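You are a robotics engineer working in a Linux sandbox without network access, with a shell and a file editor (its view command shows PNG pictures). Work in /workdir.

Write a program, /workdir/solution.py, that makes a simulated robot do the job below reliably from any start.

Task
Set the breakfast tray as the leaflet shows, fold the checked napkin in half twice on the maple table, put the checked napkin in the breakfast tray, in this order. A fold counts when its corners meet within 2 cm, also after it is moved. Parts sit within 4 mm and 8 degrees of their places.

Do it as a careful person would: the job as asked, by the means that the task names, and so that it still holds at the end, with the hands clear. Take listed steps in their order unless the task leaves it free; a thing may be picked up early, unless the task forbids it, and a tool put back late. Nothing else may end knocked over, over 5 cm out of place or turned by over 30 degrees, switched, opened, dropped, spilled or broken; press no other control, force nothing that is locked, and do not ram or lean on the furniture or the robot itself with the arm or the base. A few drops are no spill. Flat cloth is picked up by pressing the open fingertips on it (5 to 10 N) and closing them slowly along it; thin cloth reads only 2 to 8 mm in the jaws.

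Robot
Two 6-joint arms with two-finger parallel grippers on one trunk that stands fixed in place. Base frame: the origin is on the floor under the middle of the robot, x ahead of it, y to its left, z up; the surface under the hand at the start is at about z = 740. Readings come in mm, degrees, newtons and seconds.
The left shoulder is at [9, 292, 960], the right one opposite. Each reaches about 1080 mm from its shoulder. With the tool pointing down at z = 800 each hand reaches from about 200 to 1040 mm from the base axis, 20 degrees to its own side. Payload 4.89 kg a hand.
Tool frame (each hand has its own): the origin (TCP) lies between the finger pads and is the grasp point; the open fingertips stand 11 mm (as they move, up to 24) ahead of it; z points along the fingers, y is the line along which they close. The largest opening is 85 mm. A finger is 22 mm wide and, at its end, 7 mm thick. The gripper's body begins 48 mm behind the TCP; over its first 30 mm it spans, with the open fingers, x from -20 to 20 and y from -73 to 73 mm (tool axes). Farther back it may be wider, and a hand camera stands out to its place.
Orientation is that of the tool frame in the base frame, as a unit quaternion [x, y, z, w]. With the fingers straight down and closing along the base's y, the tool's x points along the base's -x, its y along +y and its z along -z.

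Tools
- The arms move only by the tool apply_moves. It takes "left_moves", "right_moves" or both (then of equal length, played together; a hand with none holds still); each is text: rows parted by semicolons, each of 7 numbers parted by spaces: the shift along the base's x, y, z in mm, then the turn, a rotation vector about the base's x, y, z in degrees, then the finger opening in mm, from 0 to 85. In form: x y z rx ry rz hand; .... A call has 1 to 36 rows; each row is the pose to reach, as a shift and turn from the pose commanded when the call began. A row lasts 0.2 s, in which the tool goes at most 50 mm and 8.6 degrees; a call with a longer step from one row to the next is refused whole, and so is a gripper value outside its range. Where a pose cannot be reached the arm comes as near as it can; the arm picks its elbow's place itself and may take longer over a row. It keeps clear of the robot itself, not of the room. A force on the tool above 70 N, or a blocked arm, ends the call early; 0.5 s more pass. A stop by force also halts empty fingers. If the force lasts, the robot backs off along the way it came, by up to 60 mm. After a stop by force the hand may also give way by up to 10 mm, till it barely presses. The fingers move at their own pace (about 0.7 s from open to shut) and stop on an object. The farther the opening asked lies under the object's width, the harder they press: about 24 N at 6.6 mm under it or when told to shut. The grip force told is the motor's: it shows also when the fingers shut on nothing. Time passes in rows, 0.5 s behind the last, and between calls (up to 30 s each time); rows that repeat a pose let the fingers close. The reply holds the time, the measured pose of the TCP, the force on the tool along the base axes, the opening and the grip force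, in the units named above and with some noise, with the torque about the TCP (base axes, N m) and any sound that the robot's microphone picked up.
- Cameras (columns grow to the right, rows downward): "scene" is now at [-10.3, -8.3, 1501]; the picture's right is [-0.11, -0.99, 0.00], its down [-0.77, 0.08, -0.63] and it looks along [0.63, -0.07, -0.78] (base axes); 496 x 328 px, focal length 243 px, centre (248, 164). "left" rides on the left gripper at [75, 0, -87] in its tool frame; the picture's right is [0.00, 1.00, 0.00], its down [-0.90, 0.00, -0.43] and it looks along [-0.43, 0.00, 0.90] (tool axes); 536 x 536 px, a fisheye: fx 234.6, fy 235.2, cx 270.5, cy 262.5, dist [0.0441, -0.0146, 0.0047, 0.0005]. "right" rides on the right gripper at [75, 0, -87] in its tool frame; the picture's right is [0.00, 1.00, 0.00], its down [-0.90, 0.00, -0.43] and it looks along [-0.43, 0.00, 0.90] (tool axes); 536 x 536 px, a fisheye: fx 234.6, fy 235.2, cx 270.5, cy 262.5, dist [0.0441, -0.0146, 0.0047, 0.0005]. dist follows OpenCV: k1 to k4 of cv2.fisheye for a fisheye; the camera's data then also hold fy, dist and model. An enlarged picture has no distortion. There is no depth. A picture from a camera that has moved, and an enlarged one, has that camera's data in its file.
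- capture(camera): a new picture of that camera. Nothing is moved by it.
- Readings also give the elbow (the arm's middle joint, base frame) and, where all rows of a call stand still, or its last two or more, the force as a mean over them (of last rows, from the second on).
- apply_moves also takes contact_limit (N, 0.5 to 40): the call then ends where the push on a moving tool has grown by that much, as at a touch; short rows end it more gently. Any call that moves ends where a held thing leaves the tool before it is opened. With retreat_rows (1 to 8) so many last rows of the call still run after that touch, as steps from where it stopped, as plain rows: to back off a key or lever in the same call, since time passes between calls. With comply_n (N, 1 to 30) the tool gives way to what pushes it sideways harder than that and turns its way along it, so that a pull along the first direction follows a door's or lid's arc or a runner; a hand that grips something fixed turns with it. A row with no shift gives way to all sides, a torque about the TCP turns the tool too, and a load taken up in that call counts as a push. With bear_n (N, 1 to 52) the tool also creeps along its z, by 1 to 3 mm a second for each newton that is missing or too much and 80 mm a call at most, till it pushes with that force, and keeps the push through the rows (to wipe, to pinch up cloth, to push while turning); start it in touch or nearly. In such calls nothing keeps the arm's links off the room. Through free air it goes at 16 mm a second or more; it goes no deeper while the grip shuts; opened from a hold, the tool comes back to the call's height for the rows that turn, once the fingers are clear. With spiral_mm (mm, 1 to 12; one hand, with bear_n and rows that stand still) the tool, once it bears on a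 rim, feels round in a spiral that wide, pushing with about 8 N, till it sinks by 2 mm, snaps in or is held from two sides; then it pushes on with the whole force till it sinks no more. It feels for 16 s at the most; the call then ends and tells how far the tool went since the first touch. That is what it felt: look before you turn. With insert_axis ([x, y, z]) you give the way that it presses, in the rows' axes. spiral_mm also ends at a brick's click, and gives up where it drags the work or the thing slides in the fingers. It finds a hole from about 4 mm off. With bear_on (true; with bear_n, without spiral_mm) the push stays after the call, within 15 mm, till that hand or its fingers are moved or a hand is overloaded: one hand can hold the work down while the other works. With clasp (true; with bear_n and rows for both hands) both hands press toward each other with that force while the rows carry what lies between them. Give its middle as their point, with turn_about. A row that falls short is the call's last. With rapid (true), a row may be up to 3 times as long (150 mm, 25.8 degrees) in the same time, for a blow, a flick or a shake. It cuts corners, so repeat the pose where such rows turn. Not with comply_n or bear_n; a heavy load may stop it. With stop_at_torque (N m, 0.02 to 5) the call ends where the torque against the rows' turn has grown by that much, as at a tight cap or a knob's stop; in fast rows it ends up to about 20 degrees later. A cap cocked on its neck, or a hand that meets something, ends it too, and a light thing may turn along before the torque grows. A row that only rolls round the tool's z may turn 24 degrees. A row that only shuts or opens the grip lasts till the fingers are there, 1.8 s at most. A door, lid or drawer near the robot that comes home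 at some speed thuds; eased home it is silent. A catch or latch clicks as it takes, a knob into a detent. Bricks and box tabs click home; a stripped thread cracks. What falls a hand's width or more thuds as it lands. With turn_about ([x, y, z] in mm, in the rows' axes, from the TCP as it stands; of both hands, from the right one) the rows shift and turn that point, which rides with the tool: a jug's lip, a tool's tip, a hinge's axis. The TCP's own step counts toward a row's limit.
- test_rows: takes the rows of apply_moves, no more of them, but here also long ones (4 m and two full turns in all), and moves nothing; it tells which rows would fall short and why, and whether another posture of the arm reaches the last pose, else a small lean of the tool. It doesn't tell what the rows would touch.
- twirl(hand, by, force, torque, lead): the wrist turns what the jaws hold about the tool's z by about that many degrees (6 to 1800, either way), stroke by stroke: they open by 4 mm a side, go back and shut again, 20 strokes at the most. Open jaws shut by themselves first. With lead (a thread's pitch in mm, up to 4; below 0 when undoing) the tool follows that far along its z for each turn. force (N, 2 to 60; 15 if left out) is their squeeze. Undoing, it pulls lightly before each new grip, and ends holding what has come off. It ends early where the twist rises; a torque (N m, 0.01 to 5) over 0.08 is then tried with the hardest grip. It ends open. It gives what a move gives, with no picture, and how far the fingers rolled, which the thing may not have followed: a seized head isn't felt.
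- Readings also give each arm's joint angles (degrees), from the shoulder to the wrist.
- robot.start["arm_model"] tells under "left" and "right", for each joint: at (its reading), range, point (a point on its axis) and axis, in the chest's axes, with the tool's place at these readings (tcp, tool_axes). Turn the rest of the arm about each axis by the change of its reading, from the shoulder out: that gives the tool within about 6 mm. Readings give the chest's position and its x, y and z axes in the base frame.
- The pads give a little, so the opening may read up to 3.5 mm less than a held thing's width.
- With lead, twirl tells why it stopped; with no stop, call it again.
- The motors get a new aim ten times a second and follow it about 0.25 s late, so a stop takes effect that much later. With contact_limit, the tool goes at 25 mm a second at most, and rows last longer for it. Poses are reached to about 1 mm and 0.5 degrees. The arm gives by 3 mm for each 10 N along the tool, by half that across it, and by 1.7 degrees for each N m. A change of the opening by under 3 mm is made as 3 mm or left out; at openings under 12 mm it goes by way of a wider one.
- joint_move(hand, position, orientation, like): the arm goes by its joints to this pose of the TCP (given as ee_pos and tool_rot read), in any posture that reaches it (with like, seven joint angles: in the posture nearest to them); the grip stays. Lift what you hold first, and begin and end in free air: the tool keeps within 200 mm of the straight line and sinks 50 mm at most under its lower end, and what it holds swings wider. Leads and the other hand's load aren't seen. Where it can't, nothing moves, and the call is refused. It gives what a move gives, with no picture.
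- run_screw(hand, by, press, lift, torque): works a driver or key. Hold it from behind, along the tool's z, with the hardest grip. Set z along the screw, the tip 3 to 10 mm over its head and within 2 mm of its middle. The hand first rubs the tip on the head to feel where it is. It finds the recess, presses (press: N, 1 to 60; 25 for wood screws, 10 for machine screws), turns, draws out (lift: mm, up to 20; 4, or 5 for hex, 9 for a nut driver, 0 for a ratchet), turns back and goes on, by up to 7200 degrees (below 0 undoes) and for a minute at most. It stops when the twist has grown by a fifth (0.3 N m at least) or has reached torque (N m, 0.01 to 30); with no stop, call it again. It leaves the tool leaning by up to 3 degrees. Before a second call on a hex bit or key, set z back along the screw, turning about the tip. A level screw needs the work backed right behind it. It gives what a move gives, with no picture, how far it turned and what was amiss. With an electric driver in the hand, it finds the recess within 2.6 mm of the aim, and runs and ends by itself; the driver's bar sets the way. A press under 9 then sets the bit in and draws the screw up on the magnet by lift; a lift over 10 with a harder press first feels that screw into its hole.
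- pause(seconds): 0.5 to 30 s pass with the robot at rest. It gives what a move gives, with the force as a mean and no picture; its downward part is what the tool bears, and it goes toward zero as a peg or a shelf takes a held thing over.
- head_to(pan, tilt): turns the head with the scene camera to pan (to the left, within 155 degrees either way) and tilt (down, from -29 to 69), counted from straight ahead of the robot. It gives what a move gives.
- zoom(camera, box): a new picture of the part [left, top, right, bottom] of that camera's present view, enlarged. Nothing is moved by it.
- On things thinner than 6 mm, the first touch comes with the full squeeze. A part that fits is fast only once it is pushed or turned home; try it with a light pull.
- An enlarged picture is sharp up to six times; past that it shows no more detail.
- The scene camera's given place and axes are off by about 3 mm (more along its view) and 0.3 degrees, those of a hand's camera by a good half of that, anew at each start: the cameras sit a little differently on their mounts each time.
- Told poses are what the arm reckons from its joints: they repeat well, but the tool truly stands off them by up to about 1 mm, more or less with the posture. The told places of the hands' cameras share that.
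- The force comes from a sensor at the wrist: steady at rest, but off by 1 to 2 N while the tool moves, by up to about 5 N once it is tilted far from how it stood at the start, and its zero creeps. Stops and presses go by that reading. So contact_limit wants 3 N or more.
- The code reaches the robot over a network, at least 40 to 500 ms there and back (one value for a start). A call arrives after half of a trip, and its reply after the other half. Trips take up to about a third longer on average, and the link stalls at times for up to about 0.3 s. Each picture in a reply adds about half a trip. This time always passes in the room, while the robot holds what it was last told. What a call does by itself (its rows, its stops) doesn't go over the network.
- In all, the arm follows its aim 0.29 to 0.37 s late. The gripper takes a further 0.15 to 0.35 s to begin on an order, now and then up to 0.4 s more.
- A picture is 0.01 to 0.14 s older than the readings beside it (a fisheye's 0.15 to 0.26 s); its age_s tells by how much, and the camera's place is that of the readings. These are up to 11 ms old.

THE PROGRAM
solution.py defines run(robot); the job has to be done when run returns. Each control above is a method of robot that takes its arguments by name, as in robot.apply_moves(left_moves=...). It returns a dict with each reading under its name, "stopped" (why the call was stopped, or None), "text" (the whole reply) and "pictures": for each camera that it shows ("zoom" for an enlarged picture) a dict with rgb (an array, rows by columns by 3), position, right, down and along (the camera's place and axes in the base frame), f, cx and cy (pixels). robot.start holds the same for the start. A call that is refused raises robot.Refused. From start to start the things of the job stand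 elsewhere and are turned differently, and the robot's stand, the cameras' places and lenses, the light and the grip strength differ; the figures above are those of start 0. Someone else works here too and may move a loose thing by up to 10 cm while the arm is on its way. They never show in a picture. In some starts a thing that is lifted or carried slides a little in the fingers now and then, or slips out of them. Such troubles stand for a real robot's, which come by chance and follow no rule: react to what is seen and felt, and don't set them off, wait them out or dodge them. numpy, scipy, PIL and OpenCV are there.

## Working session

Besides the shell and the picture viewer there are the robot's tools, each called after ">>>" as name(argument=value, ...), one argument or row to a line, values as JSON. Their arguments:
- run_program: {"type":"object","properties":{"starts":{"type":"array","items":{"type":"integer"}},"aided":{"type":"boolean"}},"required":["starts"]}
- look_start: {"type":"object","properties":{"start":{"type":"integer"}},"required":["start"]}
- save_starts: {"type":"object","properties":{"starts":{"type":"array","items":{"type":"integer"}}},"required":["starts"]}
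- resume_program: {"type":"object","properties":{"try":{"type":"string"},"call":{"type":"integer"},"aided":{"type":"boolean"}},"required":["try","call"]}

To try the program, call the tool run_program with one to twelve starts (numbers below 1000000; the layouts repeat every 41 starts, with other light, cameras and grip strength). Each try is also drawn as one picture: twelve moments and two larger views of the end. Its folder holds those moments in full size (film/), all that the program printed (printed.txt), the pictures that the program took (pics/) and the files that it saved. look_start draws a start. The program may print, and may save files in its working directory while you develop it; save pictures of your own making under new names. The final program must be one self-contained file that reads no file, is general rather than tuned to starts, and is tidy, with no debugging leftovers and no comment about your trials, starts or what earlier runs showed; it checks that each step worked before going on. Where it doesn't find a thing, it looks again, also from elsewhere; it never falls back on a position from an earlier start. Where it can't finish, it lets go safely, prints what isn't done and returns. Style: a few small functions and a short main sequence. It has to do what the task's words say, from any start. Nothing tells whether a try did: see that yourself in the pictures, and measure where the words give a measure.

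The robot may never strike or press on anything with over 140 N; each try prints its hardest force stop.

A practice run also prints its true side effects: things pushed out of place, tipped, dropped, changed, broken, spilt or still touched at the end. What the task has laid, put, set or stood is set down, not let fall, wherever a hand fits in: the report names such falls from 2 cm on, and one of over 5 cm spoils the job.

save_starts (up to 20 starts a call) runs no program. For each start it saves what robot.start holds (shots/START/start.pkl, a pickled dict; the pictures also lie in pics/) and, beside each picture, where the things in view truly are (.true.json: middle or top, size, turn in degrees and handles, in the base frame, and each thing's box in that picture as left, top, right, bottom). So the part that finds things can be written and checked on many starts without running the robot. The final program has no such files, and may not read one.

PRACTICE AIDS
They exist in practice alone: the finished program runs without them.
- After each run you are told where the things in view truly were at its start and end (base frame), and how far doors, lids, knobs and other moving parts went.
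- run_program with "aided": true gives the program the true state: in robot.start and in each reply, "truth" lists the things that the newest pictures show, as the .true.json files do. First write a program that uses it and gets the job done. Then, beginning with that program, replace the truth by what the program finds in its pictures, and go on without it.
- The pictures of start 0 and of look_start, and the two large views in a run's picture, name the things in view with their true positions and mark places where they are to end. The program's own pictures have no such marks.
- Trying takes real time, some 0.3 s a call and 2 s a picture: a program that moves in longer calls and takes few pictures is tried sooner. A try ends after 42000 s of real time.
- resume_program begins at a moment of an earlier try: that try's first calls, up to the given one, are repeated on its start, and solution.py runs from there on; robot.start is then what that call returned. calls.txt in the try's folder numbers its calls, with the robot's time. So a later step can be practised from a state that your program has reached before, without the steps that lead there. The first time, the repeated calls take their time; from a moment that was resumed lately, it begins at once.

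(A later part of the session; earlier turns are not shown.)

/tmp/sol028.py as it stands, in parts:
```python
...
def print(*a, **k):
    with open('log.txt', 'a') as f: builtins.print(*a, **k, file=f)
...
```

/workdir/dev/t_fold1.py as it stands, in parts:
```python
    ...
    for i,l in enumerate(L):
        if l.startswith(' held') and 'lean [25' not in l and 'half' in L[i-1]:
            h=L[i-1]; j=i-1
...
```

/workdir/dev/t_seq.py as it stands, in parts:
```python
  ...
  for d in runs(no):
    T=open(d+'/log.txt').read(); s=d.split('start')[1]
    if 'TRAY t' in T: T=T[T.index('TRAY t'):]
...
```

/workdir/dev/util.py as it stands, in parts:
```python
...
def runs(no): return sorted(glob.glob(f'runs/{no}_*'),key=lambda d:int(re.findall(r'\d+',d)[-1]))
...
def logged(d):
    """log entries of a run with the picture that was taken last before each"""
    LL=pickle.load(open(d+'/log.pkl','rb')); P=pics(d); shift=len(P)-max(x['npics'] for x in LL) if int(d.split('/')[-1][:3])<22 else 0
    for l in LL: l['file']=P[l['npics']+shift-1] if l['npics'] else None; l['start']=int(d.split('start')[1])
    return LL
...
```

```bash
cd /workdir && python - <<'EOF'
import sys,re; sys.path.insert(0,'dev'); from util import *
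for d in runs('030'):
    T=open(d+'/log.txt').read(); s=d.split('start')[1]; L=T.split('\n')
    print('==',s,re.search(r'TRAY t [\d.]+ real \d+',T)[0],L[-2][-40:] if not L[-1] else L[-1][-40:])
    on=False
    for i,l in enumerate(L):
        if l.startswith(' landed') and L[i-1].startswith(' held') and 'lean [25' not in L[i-1]: on=True; 
        elif l.startswith('look'): on=False
        if on:
            l=re.sub(r' call \d+| real \d+| open [\d.]+ top \d+| at \[.*?\]| from \[.*?\]| v\d+| t \d+| tip z.*?\]| a 0\.\d+| un \[.*?\]| out \[.*?\]','',l).replace(', ',',')
            if l.startswith('check') and 'tip' not in l and not L[i-1].startswith((' landed',' slipped')): l=l[:60]
            if l.startswith((' slip ',' held','half')): continue
            print(l[:170])
EOF
```

```text
== 19 TRAY t 607.1 real 2707 DONE t 1231.8 real 10691
 landed w [2.4,1.9] [19,296,15,295,299,293] [[-13,17,4],[-32,14,1],[-25,-282,2],[-11,-278,5]]
check [5,295,4,293,296,292] box [296,136] stray 2 [[0,148,3],[-4,146,1],[2,-148,1],[2,-146,3]] pinch [1.9,1.9] hold 265 p394 flaws [3,1] turn 1/1 >263 w [1.9,1.9]
 landed w [1.9,1.9] [18,291,14,290,292,290] [[-12,16,2],[-30,15,1],[-26,-276,3],[-12,-274,5]]
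check [3,293,4,290,293,290] box [294,134] stray 2 [[-1,146,3],[-3,146,1],[2,-147,1],[2,-144,3]] pinch [6.0,2.9] [STOP: stopped in row 4 (left hand): the held thing left t
 landed w [1.9,1.9] [20,297,17,293,292,299] [[-29,14,4],[-10,19,1],[-15,-278,4],[-32,-279,3]]
check [4,295,3,294,291,298] box [296,140] stray 4 [[2,145,1],[1,149,1],[-1,-146,2],[-1,-149,1]]
check [4,296,3,295,292,299] box [298,141] stray 3 [[2,146,1]
check [3,291,4,292,288,295] box [296,141] stray 4 [[35,140,1],[35,143,1],[-35,-139,-11],[-35,-143,-11]] tip [301. 118.] edge 1 [[69,286,1],[69,289,1],[-1,7,-11],[-1,3,-11
 scooped w [1.9,84.7] [2,289,4,287,287,289] [[65,265,1],[64,267,1],[-9,-12,16],[-6,-13,14]] pinch [1.9]
 slipped [4,15,1,18,19,15] [[-27,-7,4],[-25,-4,3],[-19,10,3],[-20,10,2]]
check [4,15,1,18,19,15] box [152,143] stray 5 [[-4,-9,4],[-2,-6,3],[4,8,3],[3,8,2]] TRAY AGAIN
check [4,16,2,20,20,16] box [152,145] stray 4 [[0,-11,-6],[1,-7,-6],[0,9,-5],[-1,9,-7]] tip [ 298. -119.] edge -0 [[-2,-19,-6],[-1,-15,-6],[-2,1,-5],[-3,1,-7]] [short: ri
 scooped w [85.2,3.6] [4,22,2,20,22,21] [[-14,1,12],[-11,2,10],[-11,19,24],[-12,18,23]]
 slipped [2,21,4,20,22,20] [[-19,-4,9],[-18,-3,8],[-27,16,8],[-30,13,9]]
check [2,21,4,20,22,20] box [159,149] stray 4 [[4,-10,9],[6,-8,8],[-4,10,8],[-6,8,9]] TRAY AGAIN STOWED off [-9. -8.]
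DONE.8

== 21 TRAY t 275.7 real 1248 DONE t 478.2 real 3906
 landed w [2.0,2.0] [15,293,17,293,297,290] [[-37,-279,1],[-22,-276,2],[-10,17,1],[-27,14,3]]
check [3,291,1,293,294,290] box [296,142] stray 2 [[-8,-148,1],[-8,-144,2],[9,146,1],[8,146,1]]
check [4,291,1,294,295,290] box [297,142] stray 2 [[1,-148,1
check [9,289,1,295,295,289] box [299,142] stray 2 [[-31,-146,-8],[-35,-139,-4],[34,142,1],[33,142,1]] tip [297. 117.] edge -0 [[5,-3,-8],[1,4,-4],[70,285,1],[69,285,1]] [
 scooped w [2.0,85.3] [8,282,1,285,287,281] [[-4,-19,16],[-9,-13,16],[55,261,1],[54,260,1]] pinch [1.7]
 slipped [10,20,3,20,22,20] [[-39,3,17],[-31,9,20],[-25,9,1],[-27,7,1]]
check [10,20,3,20,22,20] box [150,136] stray 6 [[-8,-4,17],[0,2,20],[6,2,1],[4,0,1]] TRAY AGAIN
check [16,14,3,17,19,12] box [152,140] stray 5 [[-8,-4,-17],[-6,2,-2],[8,2,-7],[6,0,-7]] tip [ 295. -117.] edge -1 [[-9,-10,-17],[-7,-4,-2],[6,-3,-7],[4,-5,-7]] [short: r
 scooped w [85.3,2.7] [13,16,4,18,22,14] [[-26,8,21],[-18,17,25],[-6,15,15],[-9,12,16]]
 slipped [13,10,2,16,18,9] [[-23,-28,6],[-29,-17,9],[-23,-10,6],[-22,-12,6]]
check [13,10,2,16,18,9] box [147,151] stray 6 [[1,-11,6],[-5,0,9],[1,7,6],[2,5,6]] TRAY AGAIN STOWED off [ -7. -15.]
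DONE.2

== 23 TRAY t 412.2 real 1888  t 1104.3 real 10591
== 24 TRAY t 642.7 real 3002 DONE t 1049.4 real 7857
 landed w [2.5,1.9] [16,288,16,292,292,288] [[-13,-278,1],[-28,-274,1],[-28,14,1],[-12,14,2]]
check [2,288,3,290,290,288] box [294,142] stray 4 [[-2,-146,2],[-1,-144,1],[2,144,1],[0,144,3]]
check [1,289,1,289,289,289] box [295,143] stray 4 [[4,-144,2
check [5,290,2,290,290,289] box [297,142] stray 4 [[-32,-142,-2],[-30,-142,-7],[32,142,1],[30,142,2]] tip [302. 118.] edge 2 [[0,2,-2],[2,2,-7],[64,285,1],[62,285,2]] [sh
 scooped w [1.6,85.2] [6,286,4,286,288,284] [[0,-19,14],[5,-18,11],[64,262,1],[61,260,2]] pinch [2.5]
 slipped [8,6,6,13,10,9] [[-21,1,9],[-20,1,1],[-16,-3,1],[-11,1,1]]
check [8,6,6,13,10,9] box [149,145] stray 2 [[-4,1,9],[-3,1,1],[1,-3,1],[6,1,1]] TRAY AGAIN
check [8,5,6,13,10,9] box [149,146] stray 3 [[-4,0,5],[-3,0,
check [7,5,8,11,8,10] box [150,146] stray 3 [[-4,1,1],[-3,-1,-6],[1,-3,-4],[6,3,-4]] tip [ 298. -118.] edge 2 [[-2,-2,1],[-1,-4,-6],[3,-6,-4],[8,0,-4]] [short: right : ro
 scooped w [85.2,3.1] [7,9,7,14,13,13] [[-9,20,23],[-11,15,18],[-4,13,13],[1,18,13]]
 slipped [5,6,4,9,9,6] [[-29,-6,10],[-26,-6,6],[-21,-3,6],[-24,0,6]]
check [5,6,4,9,9,6] box [150,151] stray 2 [[-4,-2,10],[-1,-2,6],[4,1,6],[1,4,6]] TRAY AGAIN STOWED off [-14. -13.]
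DONE.4

== 26 TRAY t 580.7 real 2651 DONE t 1022.9 real 8229
 landed w [2.2,2.2] [294,16,293,11,293,294] [[-15,-278,4],[-11,16,2],[-27,15,5],[-26,-278,4]]
check [295,3,294,6,294,295] box [297,138] stray 2 [[-3,-147,1],[-1,148,2],[2,147,1],[3,-147,1]] pinch [2.2,2.2] hold 266 p391 flaws [3,3] turn -0/-0 >263 w [2.2,2.2]
 landed w [2.2,2.2] [293,16,290,13,291,292] [[-13,-279,3],[-12,14,2],[-28,12,2],[-26,-278,5]]
check [294,2,292,2,292,294] box [297,136] stray 2 [[0,-146,2],[-1,148,1],[-2,146,1],[2,-146,1]] pinch [2.2,2.2] hold 134 p187 flaws [2,None] turn 1/1 LAY
 landed w [2.2,2.2] [16,291,15,291,292,291] [[-20,-277,1],[-36,-276,1],[-28,15,7],[-14,14,3]]
check [2,293,4,289,292,290] box [297,141] stray 3 [[-4,-145,1],[-2,-146,1],[4,147,1],[3,144,4]]
check [3,294,4,290,292,292] box [299,141] stray 3 [[-1,-145,
check [4,293,4,288,291,291] box [298,141] stray 4 [[-33,-140,-11],[-30,-143,-12],[32,143,1],[30,141,4]] tip [297. 118.] edge -1 [[2,7,-11],[5,4,-12],[67,290,1],[65,288,4]
 scooped w [2.2,85.3] [7,288,7,280,286,282] [[-13,-11,17],[-7,-14,14],[57,266,1],[53,261,3]] pinch [1.4]
 slipped [5,3,5,12,8,7] [[-20,13,3],[-19,8,3],[-20,5,2],[-16,2,1]]
check [5,3,5,12,8,7] box [151,149] stray 6 [[-1,6,3],[0,1,3],[-1,-2,2],[3,-5,1]] TRAY AGAIN
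check [10,4,5,16,12,8] box [151,152] stray 5 [[-8,3,-5],[0,2,-1],[2,-2,-1],[6,-3,-3]] tip [ 292. -118.] edge 0 [[1,0,-5],[10,-1,-1],[11,-5,-1],[16,-6,-3]] [short: right :
 NOT scooped w [85.3,29.9] [12,7,12,22,16,15] [[-22,32,-22],[-15,32,-12],[-12,26,-11],[-1,29,-15]]
check [12,7,12,22,16,15] box [151,149] stray 8 [[-10,2,-22],
check [12,5,11,21,15,13] box [151,154] stray 6 [[-10,1,-15],[-2,2,-6],[0,-3,-5],[10,0,-9]] tip [ 287. -119.] edge -1 [[2,-4,-15],[10,-3,-6],[12,-8,-5],[22,-5,-9]] [short:
 scooped w [85.3,4.0] [4,8,12,13,4,14] [[-11,13,16],[-10,16,19],[-11,10,14],[0,13,9]]
 slipped [16,5,8,23,17,8] [[-34,-22,6],[-25,-9,10],[-21,-11,9],[-20,-4,6]]
check [16,5,8,23,17,8] box [161,153] stray 4 [[-9,-10,6],[0,2,10],[4,0,9],[5,8,6]] TRAY AGAIN STOWED off [ -3. -14.]
DONE.9

== 27 TRAY t 285.1 real 1415 DONE t 597.8 real 5317
 landed w [1.6,2.0] [292,14,279,19,296,276] [[0,17,1],[-8,-275,2],[-22,-278,3],[-10,1,1]]
check [295,3,280,17,297,278] box [297,140] stray 4 [[-3,152,7],[2,-143,2],[4,-145,1],[-2,135,4]]
check [295,5,283,17,299,279] box [298,141] stray 5 [[1,152,8
check [292,5,281,16,297,277] box [298,140] stray 4 [[34,147,8],[-35,-137,-1],[-34,-142,-3],[34,131,4]] tip [298. 117.] edge -1 [[73,289,8],[4,5,-1],[5,0,-3],[73,273,4]] [
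 scooped w [2.0,85.2] [288,6,276,17,291,273] [[60,267,8],[-5,-14,13],[-1,-18,12],[62,251,4]] pinch [2.0]
 slipped [8,4,15,20,10,14] [[-20,13,3],[-18,6,7],[-21,4,6],[-8,-3,2]]
check [8,4,15,20,10,14] box [147,147] stray 2 [[-3,8,3],[-1,1,7],[-4,-1,6],[9,-8,2]] TRAY AGAIN
check [14,6,17,21,11,17] box [147,150] stray 3 [[-4,6,-9],[-2,1,4],[-4,-2,-1],[12,-6,-2]] tip [ 295. -116.] edge -0 [[2,0,-9],[4,-5,4],[2,-8,-1],[18,-12,-2]] [short: righ
 scooped w [84.8,3.2] [7,6,19,16,4,22] [[-8,14,17],[-10,18,22],[-11,13,19],[4,9,8]]
 slipped [4,5,19,17,2,18] [[-22,11,7],[-22,15,9],[-24,10,8],[-5,11,6]]
check [4,5,19,17,2,18] box [151,152] stray 2 [[-4,-1,7],[-4,3,9],[-6,-2,8],[13,-1,6]] TRAY AGAIN STOWED off [-16.  14.]
DONE.8

== 28 TRAY t 378.2 real 1863 DONE t 788.6 real 6581
 landed w [1.9,1.6] [23,291,18,286,293,286] [[-5,15,1],[-28,14,1],[-28,-277,1],[-11,-271,4]]
check [4,291,7,288,294,285] box [293,145] stray 2 [[1,146,1],[-1,143,1],[-1,-148,1],[1,-142,5]]
check [4,293,7,290,296,287] box [294,145] stray 2 [[0,147,1]
check [4,291,9,289,294,286] box [297,144] stray 3 [[34,142,1],[32,140,1],[-34,-144,-7],[-32,-139,1]] tip [348. 115.] edge -0 [[70,288,1],[67,286,1],[2,2,-7],[3,7,1]]
 scooped w [1.9,85.2] [3,288,4,286,290,284] [[57,265,1],[54,264,1],[-7,-17,16],[-7,-13,14]] pinch [1.9]
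 slipped [3,16,11,13,13,13] [[-12,18,1],[-9,17,2],[-24,12,1],[-17,8,8]]
check [3,16,11,13,13,13] box [148,144] stray 3 [[4,4,1],[6,3,2],[-8,-2,1],[-2,-6,8]] TRAY AGAIN
check [7,14,10,17,15,12] box [148,146] stray 3 [[3,6,-7],[3,5,0],[-7,-5,-3],[0,-6,4]] tip [ 347. -116.] edge 0 [[5,3,-7],[5,2,0],[-5,-8,-3],[2,-9,4]]
 scooped w [85.2,3.1] [3,16,6,9,14,11] [[-6,20,17],[-4,22,18],[-17,12,19],[-11,13,18]] [short: right : row 4 (row 4: joint 3 at its end (1 is at the shoulder); short by 5
 slipped [2,10,9,14,9,14] [[27,-17,6],[25,-18,7],[27,-8,7],[21,-6,13]]
check [2,10,9,14,9,14] box [153,151] stray 2 [[2,-5,6],[0,-6,7],[2,4,7],[-4,6,13]] TRAY AGAIN STOWED off [ -3. -15.]
DONE.6

== 30 TRAY t 655.1 real 3137 DONE t 932.0 real 6555
 landed w [2.0,2.0] [19,297,18,292,294,296] [[-34,-276,1],[-15,-280,2],[-10,17,3],[-28,16,3]]
check [6,296,1,293,293,296] box [296,146] stray 1 [[-3,-146,1],[2,-149,1],[1,147,2],[1,147,1]]
check [5,296,1,294,294,296] box [297,145] stray 1 [[-2,-146,
check [7,296,1,292,293,295] box [297,145] stray 2 [[-35,-141,-8],[-32,-145,-3],[34,144,2],[34,143,1]] tip [352. 118.] edge 1 [[0,3,-8],[3,-1,-3],[69,288,2],[69,287,1]]
 scooped w [2.0,85.3] [6,294,1,290,290,294] [[-4,-14,11],[-1,-19,13],[66,267,2],[66,267,1]] pinch [2.0]
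 slipped [8,10,9,5,7,4] [[-20,4,1],[-20,-3,4],[-13,3,1],[-21,-1,1]]
check [8,10,9,5,7,4] box [148,147] stray 3 [[-2,3,1],[-2,-4,4],[6,2,1],[-2,-2,1]] TRAY AGAIN
check [7,9,8,6,7,7] box [148,148] stray 3 [[-3,2,-4],[-1,-3,0],[4,3,-4],[-1,-3,-7]] tip [ 348. -118.] edge 1 [[-2,-3,-4],[0,-8,0],[5,-2,-4],[0,-8,-7]]
 scooped w [84.7,2.9] [5,7,8,7,7,3] [[-8,17,16],[-7,13,14],[-2,17,12],[-8,11,12]]
 slipped [8,6,6,4,5,6] [[-13,23,6],[-8,18,9],[-8,23,6],[-13,19,6]]
check [8,6,6,4,5,6] box [149,151] stray 2 [[-2,2,6],[2,-3,9],[2,2,6],[-2,-2,6]] TRAY AGAIN STOWED off [-13. -11.]
DONE.0

== 31 TRAY t 524.0 real 2293 DONE t 794.2 real 5451
 landed w [2.0,2.5] [16,293,17,291,292,294] [[-40,-274,1],[-24,-277,1],[-10,16,3],[-27,17,1]]
check [2,292,1,291,291,292] box [295,145] stray 2 [[-6,-145,1],[-7,-146,2],[7,146,2],[6,146,1]]
check [1,292,2,293,292,293] box [297,146] stray 2 [[-1,-146,
check [4,291,2,292,291,292] box [297,145] stray 3 [[-33,-142,-6],[-35,-142,-2],[34,141,2],[33,142,1]] tip [300. 117.] edge -1 [[1,1,-6],[-1,1,-2],[68,284,2],[67,285,1]] [
 scooped w [2.0,85.1] [3,288,1,288,287,289] [[-5,-16,15],[-7,-17,17],[60,263,2],[60,264,1]] pinch [1.7]
 slipped [4,12,6,12,14,10] [[-23,9,6],[-20,10,8],[-10,12,1],[-11,7,5]]
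check [4,12,6,12,14,10] box [148,146] stray 3 [[-7,0,6],[-4,0,8],[6,2,1],[5,-2,5]] TRAY AGAIN
check [3,14,9,12,16,9] box [148,149] stray 3 [[-6,-3,-1],[-4,-2,1],[6,6,-5],[5,0,1]] tip [ 295. -117.] edge -1 [[-3,-7,-1],[-1,-6,1],[9,2,-5],[8,-4,1]] [short: right : ro
 scooped w [85.1,2.8] [3,15,4,11,15,11] [[-14,12,17],[-14,14,19],[-1,19,14],[-4,16,14]]
 slipped [5,9,6,9,13,5] [[-24,7,11],[-21,11,12],[-19,18,6],[-17,13,9]]
check [5,9,6,9,13,5] box [152,153] stray 6 [[-4,-5,11],[-1,-1,12],[1,6,6],[3,1,9]] TRAY AGAIN STOWED off [-11. -12.]
DONE.2

== 32 TRAY t 300.0 real 1490  t 997.2 real 10459
 landed w [1.9,1.9] [18,288,14,292,288,293] [[7,-276,2],[-11,-278,3],[-26,10,3],[-13,15,1]]
check [2,294,9,293,292,295] box [295,138] stray 3 [[-1,-146,1],[0,-148,1],[5,146,1],[-4,147,1]] pinch [7.0,5.2] [STOP: stopped in row 4 (left hand): the held thing left t
 landed w [1.9,1.9] [289,13,282,11,289,282] [[-15,-275,1],[-13,14,2],[-26,14,1],[-24,-268,1]]
check [287,4,284,11,287,284] box [292,134] stray 4 [[-5,-144,1],[-2,143,2],[2,143,1],[6,-141,1]] pinch [3.0,9.6] hold 263 p387 flaws [3,6] turn -1/-1 >263 w [3.0,9.6]
 landed w [3.0,9.6] [290,1,194,144,290,194] [[-9,-275,1],[-13,15,4],[-13,15,3],[-96,-160,4]]
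== 34 TRAY t 305.7 real 1392 DONE t 614.5 real 5174
 landed w [2.0,2.0] [16,292,14,292,292,292] [[-26,-278,1],[-10,-278,1],[-13,14,2],[-27,14,2]]
check [1,293,2,294,293,294] box [295,147] stray 2 [[2,-147,1],[2,-147,2],[-4,146,1],[-2,147,1]]
check [1,294,2,296,295,295] box [298,146] stray 1 [[1,-148,1
check [8,292,2,294,293,294] box [297,146] stray 2 [[-30,-144,-12],[-34,-142,-5],[31,142,1],[33,144,1]] tip [298. 117.] edge -1 [[5,0,-12],[1,1,-5],[66,286,1],[68,287,1]] 
 scooped w [2.0,85.2] [5,287,2,287,286,289] [[-4,-16,13],[-7,-17,17],[56,263,1],[58,264,1]] pinch [2.0]
 slipped [1,16,3,14,17,12] [[-29,6,1],[-28,7,1],[-13,11,1],[-16,10,1]]
check [1,16,3,14,17,12] box [147,146] stray 2 [[-8,-2,1],[-6,-2,1],[8,2,1],[6,2,1]] TRAY AGAIN [STOP: stopped in row 3 (right hand): the held thing left the tool; the com
check [5,15,3,13,16,12] box [148,146] stray 2 [[-6,-4,-6],[-6,-2,-1],[8,3,-2],[5,2,-3]] tip [ 296. -117.] edge -1 [[1,-4,-6],[1,-2,-1],[15,3,-2],[12,2,-3]] [short: right 
 NOT scooped w [85.2,30.4] [4,17,3,14,16,14] [[-21,30,-14],[-23,29,-11],[-8,36,-6],[-10,34,-7]]
check [4,17,3,14,16,14] box [148,147] stray 3 [[-6,-2,-14],[
check [2,16,2,15,17,14] box [148,148] stray 3 [[-7,-2,-13],[-7,-2,-11],[7,4,-6],[6,2,-6]] tip [ 289. -117.] edge -0 [[5,-4,-13],[5,-4,-11],[19,2,-6],[18,0,-6]] [short: ri
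 scooped w [85.2,2.7] [1,18,2,15,17,16] [[-9,9,12],[-10,9,13],[5,19,10],[3,18,11]] [short: right : row 3,4 (row 3: joint 3 at its end (1 is at the shoulder); short by 12.
 slipped [2,18,3,13,16,16] [[24,12,6],[23,14,6],[29,-3,6],[27,-1,6]]
check [2,18,3,13,16,16] box [148,152] stray 6 [[-2,6,6],[-3,8,6],[3,-8,6],[1,-6,6]] TRAY AGAIN STOWED off [ -5. -11.]
DONE.5

== 35 TRAY t 428.1 real 1928 DONE t 731.8 real 5441
 landed w [1.9,1.9] [17,292,10,294,296,291] [[4,-282,2],[-13,-279,2],[-23,13,2],[-13,12,2]]
check [4,294,7,295,298,291] box [294,142] stray 3 [[6,-149,1],[4,-145,1],[-2,149,1],[-8,146,4]]
check [3,293,7,293,296,290] box [294,143] stray 4 [[-1,-148,
check [3,294,8,294,297,291] box [295,142] stray 3 [[-32,-145,-8],[-33,-142,-8],[36,144,1],[29,142,4]] tip [299. 118.] edge -0 [[5,-4,-8],[4,-1,-8],[73,285,1],[66,283,4]] 
 scooped w [1.6,84.0] [6,287,8,287,291,283] [[-6,-20,18],[-3,-17,14],[63,262,1],[56,260,4]] pinch [8.1]
 slipped [1,8,17,24,7,25] [[-24,-1,2],[-25,-1,1],[-18,2,1],[-1,4,1]]
check [1,8,17,24,7,25] box [146,145] stray 5 [[-7,-2,2],[-8,-2,1],[-1,1,1],[16,3,1]] TRAY AGAIN
check [4,9,16,22,6,24] box [147,146] stray 4 [[-5,-4,-5],[-7,-4,-8],[-1,1,-4],[14,6,-1]] tip [ 298. -118.] edge 1 [[-4,-7,-5],[-6,-7,-8],[0,-2,-4],[15,3,-1]] [short: righ
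 NOT scooped w [85.3,30.5] [1,5,13,17,4,18] [[-18,27,-16],[-18,26,-17],[-16,30,-14],[-7,36,-7]]
check [1,5,13,17,4,18] box [146,143] stray 4 [[-3,-3,-16],[-
check [2,5,13,16,3,18] box [146,143] stray 4 [[-3,-2,-18],[-3,-4,-19],[-1,0,-16],[7,6,-8]] tip [ 291. -117.] edge 1 [[4,-11,-18],[4,-13,-19],[6,-9,-16],[14,-3,-8]] [short
 scooped w [85.3,2.7] [6,6,14,21,10,20] [[-18,9,20],[-17,6,15],[-11,7,13],[0,16,12]]
 slipped [2,3,14,15,3,16] [[-23,-11,6],[-21,-12,6],[-21,-9,6],[-25,4,6]]
check [2,3,14,15,3,16] box [145,148] stray 5 [[0,-4,6],[2,-5,6],[2,-2,6],[-2,11,6]] TRAY AGAIN STOWED off [ -8. -10.]
DONE.8
```

```bash
cd /workdir && cat dev/t_fold2.py dev/t_shear.py; python dev/t_fold2.py 028 030 | cut -c1-220; python dev/t_shear.py 028 030 | cut -c1-220
```

```text
import sys; sys.path.insert(0,'dev'); sys.path.insert(0,'.')
from util import *; import solution as S
from scipy.spatial.transform import Rotation
D=pickle.load(open('/tmp/trail2.pkl','rb'))
def cloth(o):
    top=S.Top.__new__(S.Top); top.__dict__.update({k:(v.astype(np.float32) if isinstance(v,np.ndarray) and v.dtype==np.float16 else v) for k,v in o['top'].items()})
    return S.Cloth(top,o['mask'])
def vertex(c,q):
    near=c.outline[np.linalg.norm(c.outline-q.tip,axis=1)<40]; return near[np.argmin(near@q.inward)]-2.5*q.inward
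f=lambda v:str(np.round(v).astype(int).tolist()).replace(' ','')
for d in runs('027'):
    L=logged(d)
    for k,l in enumerate(L):
        if l['tag']=='held' and (l['pose']['left'][4]>20)==(sys.argv[1]=='2'):
            h=L[k-1]; O={o['hand']:o for o in D if o['run']=='027' and o['start']==l['start'] and abs(o['t']-h['t'])<0.1}
            if len(O)<2: print(l['start'],'no views'); continue
            Q={}
            for hand,o in O.items():
                c=cloth(o); q=c.outer_corner(o['guess'],S.heading(-90 if hand=='left' else 0)); Q[hand]=(q.tip,vertex(c,q),q.flaw)
            C0=np.array(h['N']['own_corners']); low=np.argsort(C0[:,2])[:2]; hi=np.argsort(C0[:,2])[2:]
            tips={hd:S.aim(l['pose'][hd][:3],-24.5,*l['pose'][hd][3:5],lean=l['pose'][hd][5])[:2] for hd in S.HANDS}
            end=next(x for x in L[k:] if x['tag'] in ('check','look')); C1=np.array(end['N']['own_corners'])
            if sys.argv[1]=='2':
                T=C0[low,:2].mean(0)
                print(l['start'],'low',f(C0[low,:2]-T),'open virt',f(Q['left'][0]-T),'vert',f(Q['left'][1]-T),'crease virt',f(Q['right'][0]-T),'vert',f(Q['right'][1]-T),'F',f(tips['left']-T),'Fr',f(tips['right']-T),'| top-F',f(C1[hi,:2]-tips['left']),'low moved',f(C1[low,:2].mean(0)-T),'top-low',f(C1[hi,:2].mean(0)-C1[low,:2].mean(0)))
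            else:
                out=str(l['start'])
                for hd in S.HANDS:
                    i=low[np.argmax(S.SIGN[hd]*C0[low,1])]; j=hi[np.argmax(S.SIGN[hd]*C0[hi,1])]; T=C0[i,:2]
                    out+=f" | {hd[0]} flaw {Q[hd][2]:.0f} virt {f(Q[hd][0]-T)} vert {f(Q[hd][1]-T)} F {f(tips[hd]-T)} top-F {f(C1[j,:2]-tips[hd])} lowmv {f(C1[i,:2]-T)} gap {f(C1[j]-C1[i])}"
                print(out)
import sys; sys.path.insert(0,'dev'); sys.path.insert(0,'.')
from util import *; import solution as S
# per second fold: (fold-1 top minus bottom) for the pair that is scooped and the pair that trails; components (away from crease, toward own end)
f=lambda v:str(np.round(v).astype(int).tolist()).replace(' ','').ljust(9)
for no in sys.argv[1:]:
  for d in runs(no):
    L=logged(d); H=[k for k,l in enumerate(L) if l['tag']=='held']
    for k in H:
        if L[k]['pose']['left'][4]<20: continue
        k1=[j for j in H if j<k and L[j]['pose']['left'][4]<20][-1]
        C=lambda j:np.array(L[j]['N']['own_corners'])
        c=C(k1-1); low=np.argsort(c[:,2])[:2]; hi=np.argsort(c[:,2])[2:]
        pair={sg:(hi[np.argmax(sg*c[hi,1])],low[np.argmax(sg*c[low,1])]) for sg in (1,-1)}   # 1 = left pair (trails), -1 = right pair (scooped)
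        g=lambda j,sg:(C(j)[pair[sg][0]]-C(j)[pair[sg][1]])[:2]
        sc=[j for j in range(k1,k) if L[j]['tag']=='scooped'][-1]
        end=next((j for j in range(k,len(L)) if L[j]['tag'] in('check','look')),k); last=max(j for j in range(len(L)) if L[j]['tag'] in('check','look'))
        T=lambda v:np.array([v[1],-v[0]])
        allg=lambda j:max(S.dist(a,b) for a in C(j) for b in C(j))
        print(f"{L[k]['start']:2d} trail: fold1",f(g(k1+1,1)*(-1,1)),'edge',f(g(sc-1,1)*(-1,1)),'lying',f(T(g(k-1,1))),'end',f(T(g(end,1))),'| held: fold1',f(g(k1+1,-1)*(-1,-1)),'edge',f(g(sc-1,-1)*(-1,-1)),'aloft',f(T(g(k-1,-1))*(1,-1)),'end',f(T(g(end,-1))),'| centres',f(T((C(end)[list(pair[-1])].mean(0)-C(end)[list(pair[1])].mean(0))[:2])),f'max {allg(end):.0f} last {allg(last):.0f}')
0 | l flaw 14 virt [-15,3] vert [-2,1] F [12,-11] top-F [-28,13] lowmv [1,2] gap [-17,0,0] | r flaw 3 virt [-4,3] vert [-3,1] F [23,16] top-F [-28,-16] lowmv [-3,-1] gap [-2,1,3]
1 | l flaw 2 virt [3,-1] vert [2,-1] F [29,-14] top-F [-30,15] lowmv [-2,0] gap [1,1,0] | r flaw 5 virt [-5,0] vert [-1,-2] F [24,12] top-F [-25,-15] lowmv [1,-3] gap [-2,0,0]
5 | l flaw 10 virt [-9,1] vert [-2,-1] F [17,-7] top-F [-26,12] lowmv [4,7] gap [-13,-2,0] | r flaw 4 virt [0,0] vert [1,0] F [24,11] top-F [-28,-17] lowmv [-3,-1] gap [-1,-5,5]
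7 | l flaw 5 virt [-4,-1] vert [-1,-2] F [23,-11] top-F [-29,15] lowmv [-1,2] gap [-5,2,2] | r flaw 2 virt [4,5] vert [4,3] F [30,15] top-F [-29,-14] lowmv [0,0] gap [1,1,1]
10 | l flaw 3 virt [-2,1] vert [-1,1] F [26,-5] top-F [-31,11] lowmv [0,0] gap [-5,6,1] | r flaw 10 virt [-5,-3] vert [0,2] F [20,7] top-F [25,-7] lowmv [1,-6] gap [44,6,1]
10 | l flaw 11 virt [-19,8] vert [-11,7] F [9,-3] top-F [-25,17] lowmv [-23,7] gap [7,7,-8] | r flaw 5 virt [-3,0] vert [-1,2] F [24,14] top-F [-29,-15] lowmv [-9,-1] gap [4,0,1]
13 | l flaw 9 virt [-20,9] vert [-13,8] F [6,-4] top-F [-26,14] lowmv [-13,19] gap [-7,-9,-1] | r flaw 9 virt [1,0] vert [9,0] F [27,16] top-F [-28,-17] lowmv [-2,1] gap [1,-2,0]
16 | l flaw 3 virt [0,-2] vert [3,1] F [27,-10] top-F [-28,16] lowmv [-3,2] gap [2,4,2] | r flaw 2 virt [2,-1] vert [0,0] F [27,10] top-F [-27,-11] lowmv [3,0] gap [-3,-1,1]
20 | l flaw 1 virt [2,2] vert [0,3] F [27,-9] top-F [-17,0] lowmv [-8,0] gap [18,-9,0] | r flaw 9 virt [-7,-2] vert [0,-1] F [16,11] top-F [-26,-16] lowmv [6,-7] gap [-16,2,0]
22 | l flaw 12 virt [-3,8] vert [5,2] F [24,-8] top-F [-30,12] lowmv [-2,6] gap [-4,-2,4] | r flaw 6 virt [-8,1] vert [-3,0] F [19,16] top-F [-13,-3] lowmv [-8,-4] gap [14,17,6]
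25 | l flaw 2 virt [-2,-2] vert [-1,1] F [25,-16] top-F [-1,15] lowmv [9,5] gap [15,-6,0] | r flaw 1 virt [-2,2] vert [-2,1] F [25,20] top-F [-29,-17] lowmv [1,1] gap [-5,2,2]
29 | l flaw 2 virt [3,2] vert [0,3] F [29,-14] top-F [-36,10] lowmv [-5,3] gap [-2,-7,2] | r flaw 1 virt [-1,1] vert [-3,2] F [27,13] top-F [-30,-10] lowmv [4,0] gap [-7,3,2]
29 | l flaw 2 virt [7,6] vert [2,5] F [33,-11] top-F [-39,1] lowmv [-2,5] gap [-4,-15,0] | r flaw 3 virt [-1,-2] vert [-2,-1] F [27,13] top-F [-31,-7] lowmv [2,0] gap [-6,6,0]
29 | l flaw 3 virt [-3,1] vert [-2,1] F [23,-9] top-F [-23,14] lowmv [8,5] gap [-8,0,0] | r flaw 5 virt [-7,1] vert [-5,1] F [21,11] top-F [-30,-12] lowmv [-10,-2] gap [1,1,1]
33 | l flaw 2 virt [3,0] vert [0,0] F [28,-18] top-F [-33,8] lowmv [-7,1] gap [2,-11,-1] | r flaw 9 virt [-7,1] vert [0,-1] F [19,10] top-F [-5,-15] lowmv [11,-7] gap [3,2,1]
33 | l flaw 7 virt [-3,1] vert [-1,-4] F [22,-15] top-F [-32,14] lowmv [-2,3] gap [-8,-4,0] | r flaw 6 virt [-3,-3] vert [1,-2] F [21,12] top-F [12,3] lowmv [12,-4] gap [21,19,10]
 2 trail: fold1 [2,-3]    edge [3,-4]    lying [8,-3]    end [7,-5]    | held: fold1 [-6,0]    edge [0,-8]    aloft [10,0]    end [16,-16]  | centres [8,-6]    max 27 last 31
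 3 trail: fold1 [-7,-1]   edge [-5,-3]   lying [-2,-4]   end [-1,-4]   | held: fold1 [7,-10]   edge [5,-13]   aloft [9,1]     end [12,-13]  | centres [2,0]     max 18 last 14
 8 trail: fold1 [-2,-6]   edge [-1,-6]   lying [0,4]     end [-1,5]    | held: fold1 [9,-3]    edge [8,-10]   aloft [13,1]    end [19,-15]  | centres [-7,2]    max 24 last 28
 9 trail: fold1 [-2,0]    edge [-1,1]    lying [6,-4]    end [6,-4]    | held: fold1 [3,1]     edge [5,0]     aloft [5,0]     end [3,1]     | centres [-4,8]    max 13 last 12
11 trail: fold1 [1,1]     edge [2,-1]    lying [4,-5]    end [4,-6]    | held: fold1 [-1,2]    edge [1,0]     aloft [3,0]     end [1,1]     | centres [2,4]     max 8 last 8
12 trail: fold1 [-8,-1]   edge [-8,-3]   lying [-2,-5]   end [-3,-5]   | held: fold1 [2,-1]    edge [2,-3]    aloft [3,0]     end [0,-3]    | centres [2,3]     max 8 last 9
14 trail: fold1 [-29,6]   edge [-29,-2]  lying [11,1]    end [21,2]    | held: fold1 [11,-17]  edge [9,-24]   aloft [13,1]    end [15,-17]  | centres [14,-12]  max 37 last 254
14 trail: fold1 [-34,7]   edge [-34,-6]  lying [-100,19] end [-99,17]  | held: fold1 [6,-18]   edge [3,-18]   aloft [-117,-14] end [-170,-143] | centres [-20,-84] max 223 last 254
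15 trail: fold1 [10,-3]   edge [13,-2]   lying [6,-5]    end [6,-5]    | held: fold1 [-8,-12]  edge [-7,-12]  aloft [-10,1]   end [-7,-18]  | centres [2,-4]    max 23 last 24
17 trail: fold1 [-21,0]   edge [-16,-7]  lying [-87,-21] end [-91,-15] | held: fold1 [-20,0]   edge [-19,5]   aloft [10,27]   end [-4,-87]  | centres [32,-61]  max 123 last 225
18 trail: fold1 [5,-3]    edge [6,-3]    lying [1,-1]    end [1,-4]    | held: fold1 [3,1]     edge [3,-1]    aloft [3,1]     end [4,0]     | centres [4,10]    max 14 last 14
19 trail: fold1 [-19,5]   edge [0,3]     lying [4,-2]    end [3,-2]    | held: fold1 [-17,-1]  edge [0,-4]    aloft [2,0]     end [0,-1]    | centres [16,-6]   max 19 last 22
21 trail: fold1 [-17,3]   edge [-1,0]    lying [1,-3]    end [2,-2]    | held: fold1 [-15,-3]  edge [4,-7]    aloft [5,1]     end [6,-8]    | centres [-2,9]    max 22 last 18
24 trail: fold1 [-16,0]   edge [2,0]     lying [4,-5]    end [4,-5]    | held: fold1 [-15,4]   edge [2,0]     aloft [4,1]     end [0,1]     | centres [2,7]     max 13 last 9
26 trail: fold1 [-14,-1]  edge [2,-2]    lying [-3,-4]   end [-3,-4]   | held: fold1 [-16,1]   edge [3,-3]    aloft [5,0]     end [5,1]     | centres [7,2]     max 12 last 23
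27 trail: fold1 [-10,16]  edge [0,16]    lying [16,12]   end [16,12]   | held: fold1 [-14,-3]  edge [1,-5]    aloft [3,1]     end [2,-3]    | centres [0,6]     max 20 last 19
28 trail: fold1 [-23,1]   edge [-3,2]    lying [0,3]     end [1,3]     | held: fold1 [-17,-6]  edge [-1,-5]   aloft [-2,1]    end [-4,-7]   | centres [-8,10]   max 16 last 14
30 trail: fold1 [-18,1]   edge [0,1]     lying [4,-8]    end [4,-8]    | held: fold1 [-19,4]   edge [-3,4]    aloft [-5,0]    end [-7,0]    | centres [0,3]     max 10 last 8
31 trail: fold1 [-17,-1]  edge [-1,-1]   lying [7,0]     end [5,-1]    | held: fold1 [-16,3]   edge [2,0]     aloft [0,1]     end [1,-3]    | centres [0,11]    max 14 last 13
34 trail: fold1 [-14,0]   edge [2,-1]    lying [1,-3]    end [1,-3]    | held: fold1 [-16,0]   edge [4,-1]    aloft [1,0]     end [1,-1]    | centres [-4,14]   max 17 last 18
35 trail: fold1 [-10,-1]  edge [7,-2]    lying [1,-17]   end [2,-17]   | held: fold1 [-17,3]   edge [-1,3]    aloft [0,0]     end [0,-1]    | centres [-4,15]   max 25 last 16
```

```bash
cd /workdir && for s in 24 30; do echo "== $s"; sed -n '/DROP/,/TRAY t/p' runs/030_start$s/log.txt | cut -c1-230; done; for s in 26 31 35; do echo "== $s"; sed -n '/DROP/,/TRAY t/p' runs/030_start$s/log.txt | cut -c1-230; done
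```

```text
== 24
pepper t314 c198 found [-6.9,2.1] tilt 0 see [1.4,0.7] w 30.1  DROP w 24.8 seat [-1.7,-0.6] False
pepper t354 c227 found [7.6,7.8] fallen None None (90, 110.0)
pepper t373 c243 found ? fallen None None None
pepper t390 c259 found ? fallen None None None
pepper t407 c275 found [7.6,7.8] fallen None None (90, 110.0)
pepper t426 c291 found ? fallen None None None
pepper t443 c307 found ? fallen None None None
pepper t459 c323 found ? fallen None None None
pepper t475 c339 found [7.6,7.8] fallen None None (90, 110.0)
pepper t493 c355 found ? fallen None None None
pepper t509 c371 found ? fallen None None None
pepper t527 c387 found ? fallen None None None
pepper t543 c403 found [7.6,7.8] fallen None None (90, 110.0)
pepper t562 c419 found ? fallen None None None
pepper t578 c435 found ? fallen None None None
pepper t595 c451 found ? fallen None None None
pepper t611 c467 found [7.6,7.8] fallen None None (90, 110.0)
pepper t630 c483 found ? fallen None None None
END Trouble('the pepper shaker does not come to its place')

TRAY t 642.7 real 3002
== 30
salt s t370 c255 found [-3,2.8] tilt 0 see [0.4,0.3] w 29.6  DROP w 24.4 seat [-1.7,1.5] False
salt s t407 c284 found [32.2,4.6] fallen None None (180, 17.0)
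salt s t423 c300 found ? fallen None None None
salt s t438 c316 found ? fallen None None None
salt s t451 c332 found [32.2,4.6] fallen None None (180, 17.0)
salt s t466 c348 found ? fallen None None None
salt s t480 c364 found ? fallen None None None
salt s t495 c380 found ? fallen None None None
salt s t511 c396 found [32.2,4.6] fallen None None (180, 17.0)
salt s t527 c412 found ? fallen None None None
salt s t542 c428 found ? fallen None None None
salt s t555 c444 found ? fallen None None None
salt s t571 c460 found [32.2,4.6] fallen None None (180, 17.0)
salt s t586 c476 found ? fallen None None None
salt s t600 c492 found ? fallen None None None
salt s t613 c508 found ? fallen None None None
salt s t629 c524 found [32.2,4.6] fallen None None (180, 17.0)
salt s t644 c540 found ? fallen None None None
END Trouble('the salt shaker does not come to its place')

TRAY t 655.1 real 3137
== 26
pepper t325 c218 found [-5.6,5.7] tilt 6 see [0.5,1.2] w 29.9  DROP w 24.8 seat [-1.9,-0.6] False
pepper t361 c247 found [-7.2,14.6] fallen [0.8,0.3] [-0,-1,0] (90, -5.0) tilt 0 see [0.8,0.3] w 29.9  moved True t 386
pepper t392 c271 found [8.2,4.4] fallen [1,0.4] [-1,0,0] (90, -90.0) tilt 55 see [-7,0.4] w 29.5  [STOP call 279: stopped in row 6 (right hand): the held thing left the tool; the comma] moved True t 420
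pepper t427 c296 found [7.2,5.6] fallen [2,0.6] [-1,0,0] (90, -86.0) tilt 55 see [-6,0.6] w 29.5  moved True t 454
pepper t462 c320 found [-17.2,4.8] tilt 0 see [1,0.5] w 29.9  [STOP call 327: stopped in row 15 (right hand): the held thing left the tool; the comm] w 24.5 seat [-1.8,-0.9] False
pepper t488 c345 found [-24.8,19] fallen [0.4,0.4] [0.64,-0.77,0] (90, 44.0) tilt 0 see [0.4,0.4] w 29.9  moved True t 514
pepper t521 c369 found [8.2,4.2] fallen [2,0.2] [-1,0,0] (90, -90.0) tilt 55 see [-6,0.2] w 29.5  moved True t 548
pepper t555 c393 found [-17.8,5.4] tilt 0 see [0.9,0.2] w 29.2  w 29.2 seat [-1.9,-0.9] False high [1,-0.3,0.9]  sits [1.2,-0.9]
TRAY t 580.7 real 2651
== 31
salt s t299 c162 found [-8.5,3.3] tilt 0 see [0.9,0.1] w 29.7  DROP w 24.4 seat [-2.1,1.3] False
salt s t345 c191 found [-5.8,6.2] fallen [0.5,-0.3] [-0.34,-0.94,0] (90, -20.0) tilt 0 see [0.5,-0.3] w 30.0  moved True t 378
salt s t386 c215 found [5.2,2.2] fallen [1,0.2] [-1,0,0] (90, -90.0) tilt 55 see [-7,0.2] w 29.7  moved True t 424
salt s t433 c239 found ? fallen None None None
salt s t453 c255 found [-14.8,0.6] tilt 0 see [0.1,-0.6] w 29.7  w 29.7 seat [-2.3,1.4] False high [-0,-0,0.5]  sits [0.7,-0.4]
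pepper t490 c272 found [-8.7,3.3] tilt 0 see [0.5,0.1] w 30.0  w 30.0 seat [-2.2,1.4] False high [0.3,0.3,0.1]  sits [1.1,-0.8]
TRAY t 524.0 real 2293
== 35
pepper t272 c155 found [-2.9,4.2] tilt 0 see [0.3,1.5] w 30.0  DROP w 24.8 seat [1,-1.4] False
pepper t312 c184 found [6.4,14.8] fallen [2.8,3.6] [-0.77,-0.64,0] (90, 133.0) tilt 0 see [2.8,3.6] w 29.7  moved True t 341
pepper t350 c208 found [10.8,5.8] fallen [2.5,-0.2] [-1,0,0] (90, 90.0) tilt 55 see [-5.5,-0.2] w 29.7  moved True t 383
pepper t392 c232 found [-13.2,6.8] tilt 0 see [0.2,1.9] w 29.7  w 29.7 seat [1,-1.2] False high [-0.1,-1.1,1]  sits [1.5,-0.1]
TRAY t 428.1 real 1928
```

```bash
cd /workdir && ls -l --time-style=full-iso runs/030_start19 | head -8; for s in 19 21 23 32; do stat -c '%y %n' runs/030_start$s/film.png runs/030_start$s/log.txt; done; python - <<'EOF'
import sys; sys.path.insert(0,'dev'); from util import *
for d in runs('030'):
    L=logged(d); G=[l for l in L if l.get('truth')]
    last={}
    for l in G:
        for t in l['truth']:
            if 'shaker' in t['name']: last[t['name']]=t.get('tilt')
    eg=[t['tilt'] for t in G[-1]['truth'] if t['name']=='boiled egg']
    print(d[-2:],last,eg)
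EOF
```

```text
total 8844
-rw-r--r-- 1 agent agent   18614 1970-01-01 00:00:00.000000000 +0000 calls.txt
drwxr-xr-x 2 agent agent    4096 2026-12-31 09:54:25.631065463 +0000 film
-rw-r--r-- 1 agent agent 1544341 1970-01-01 00:00:00.000000000 +0000 film.png
-rw-r--r-- 1 agent agent  145983 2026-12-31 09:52:24.823070888 +0000 log.pkl
-rw-r--r-- 1 agent agent   10988 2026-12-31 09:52:51.964141628 +0000 log.txt
drwxr-xr-x 2 agent agent   24576 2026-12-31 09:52:42.852402870 +0000 pics
-rw-r--r-- 1 agent agent       0 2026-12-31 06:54:40.440610543 +0000 printed.txt
1970-01-01 00:00:00.000000000 +0000 runs/030_start19/film.png
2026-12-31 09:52:51.964141628 +0000 runs/030_start19/log.txt
1970-01-01 00:00:00.000000000 +0000 runs/030_start21/film.png
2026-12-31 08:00:47.960591016 +0000 runs/030_start21/log.txt
1970-01-01 00:00:00.000000000 +0000 runs/030_start23/film.png
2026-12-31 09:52:16.139071278 +0000 runs/030_start23/log.txt
1970-01-01 00:00:00.000000000 +0000 runs/030_start32/film.png
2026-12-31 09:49:03.884776533 +0000 runs/030_start32/log.txt
19 {'small salt shaker': 0, 'small pepper shaker': 0} [3, 7]
21 {'small salt shaker': 0, 'small pepper shaker': 0} [3, 7]
23 {'small salt shaker': 0, 'small pepper shaker': 0} [7, 2]
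24 {'small salt shaker': 0, 'small pepper shaker': 90} [7, 7]
26 {'small salt shaker': 0, 'small pepper shaker': 0} [3, 7]
27 {'small salt shaker': 0, 'small pepper shaker': 0} [4, 7]
28 {'small salt shaker': 0, 'small pepper shaker': 0} [4, 4]
30 {'small salt shaker': 180, 'small pepper shaker': 0} [3, 7]
31 {'small salt shaker': 0, 'small pepper shaker': 0} [7, 7]
32 {'small salt shaker': 0, 'small pepper shaker': 0} [3, 5]
34 {'small salt shaker': 0, 'small pepper shaker': 0} [4, 7]
35 {'small salt shaker': 0, 'small pepper shaker': 0} [3, 7]
```

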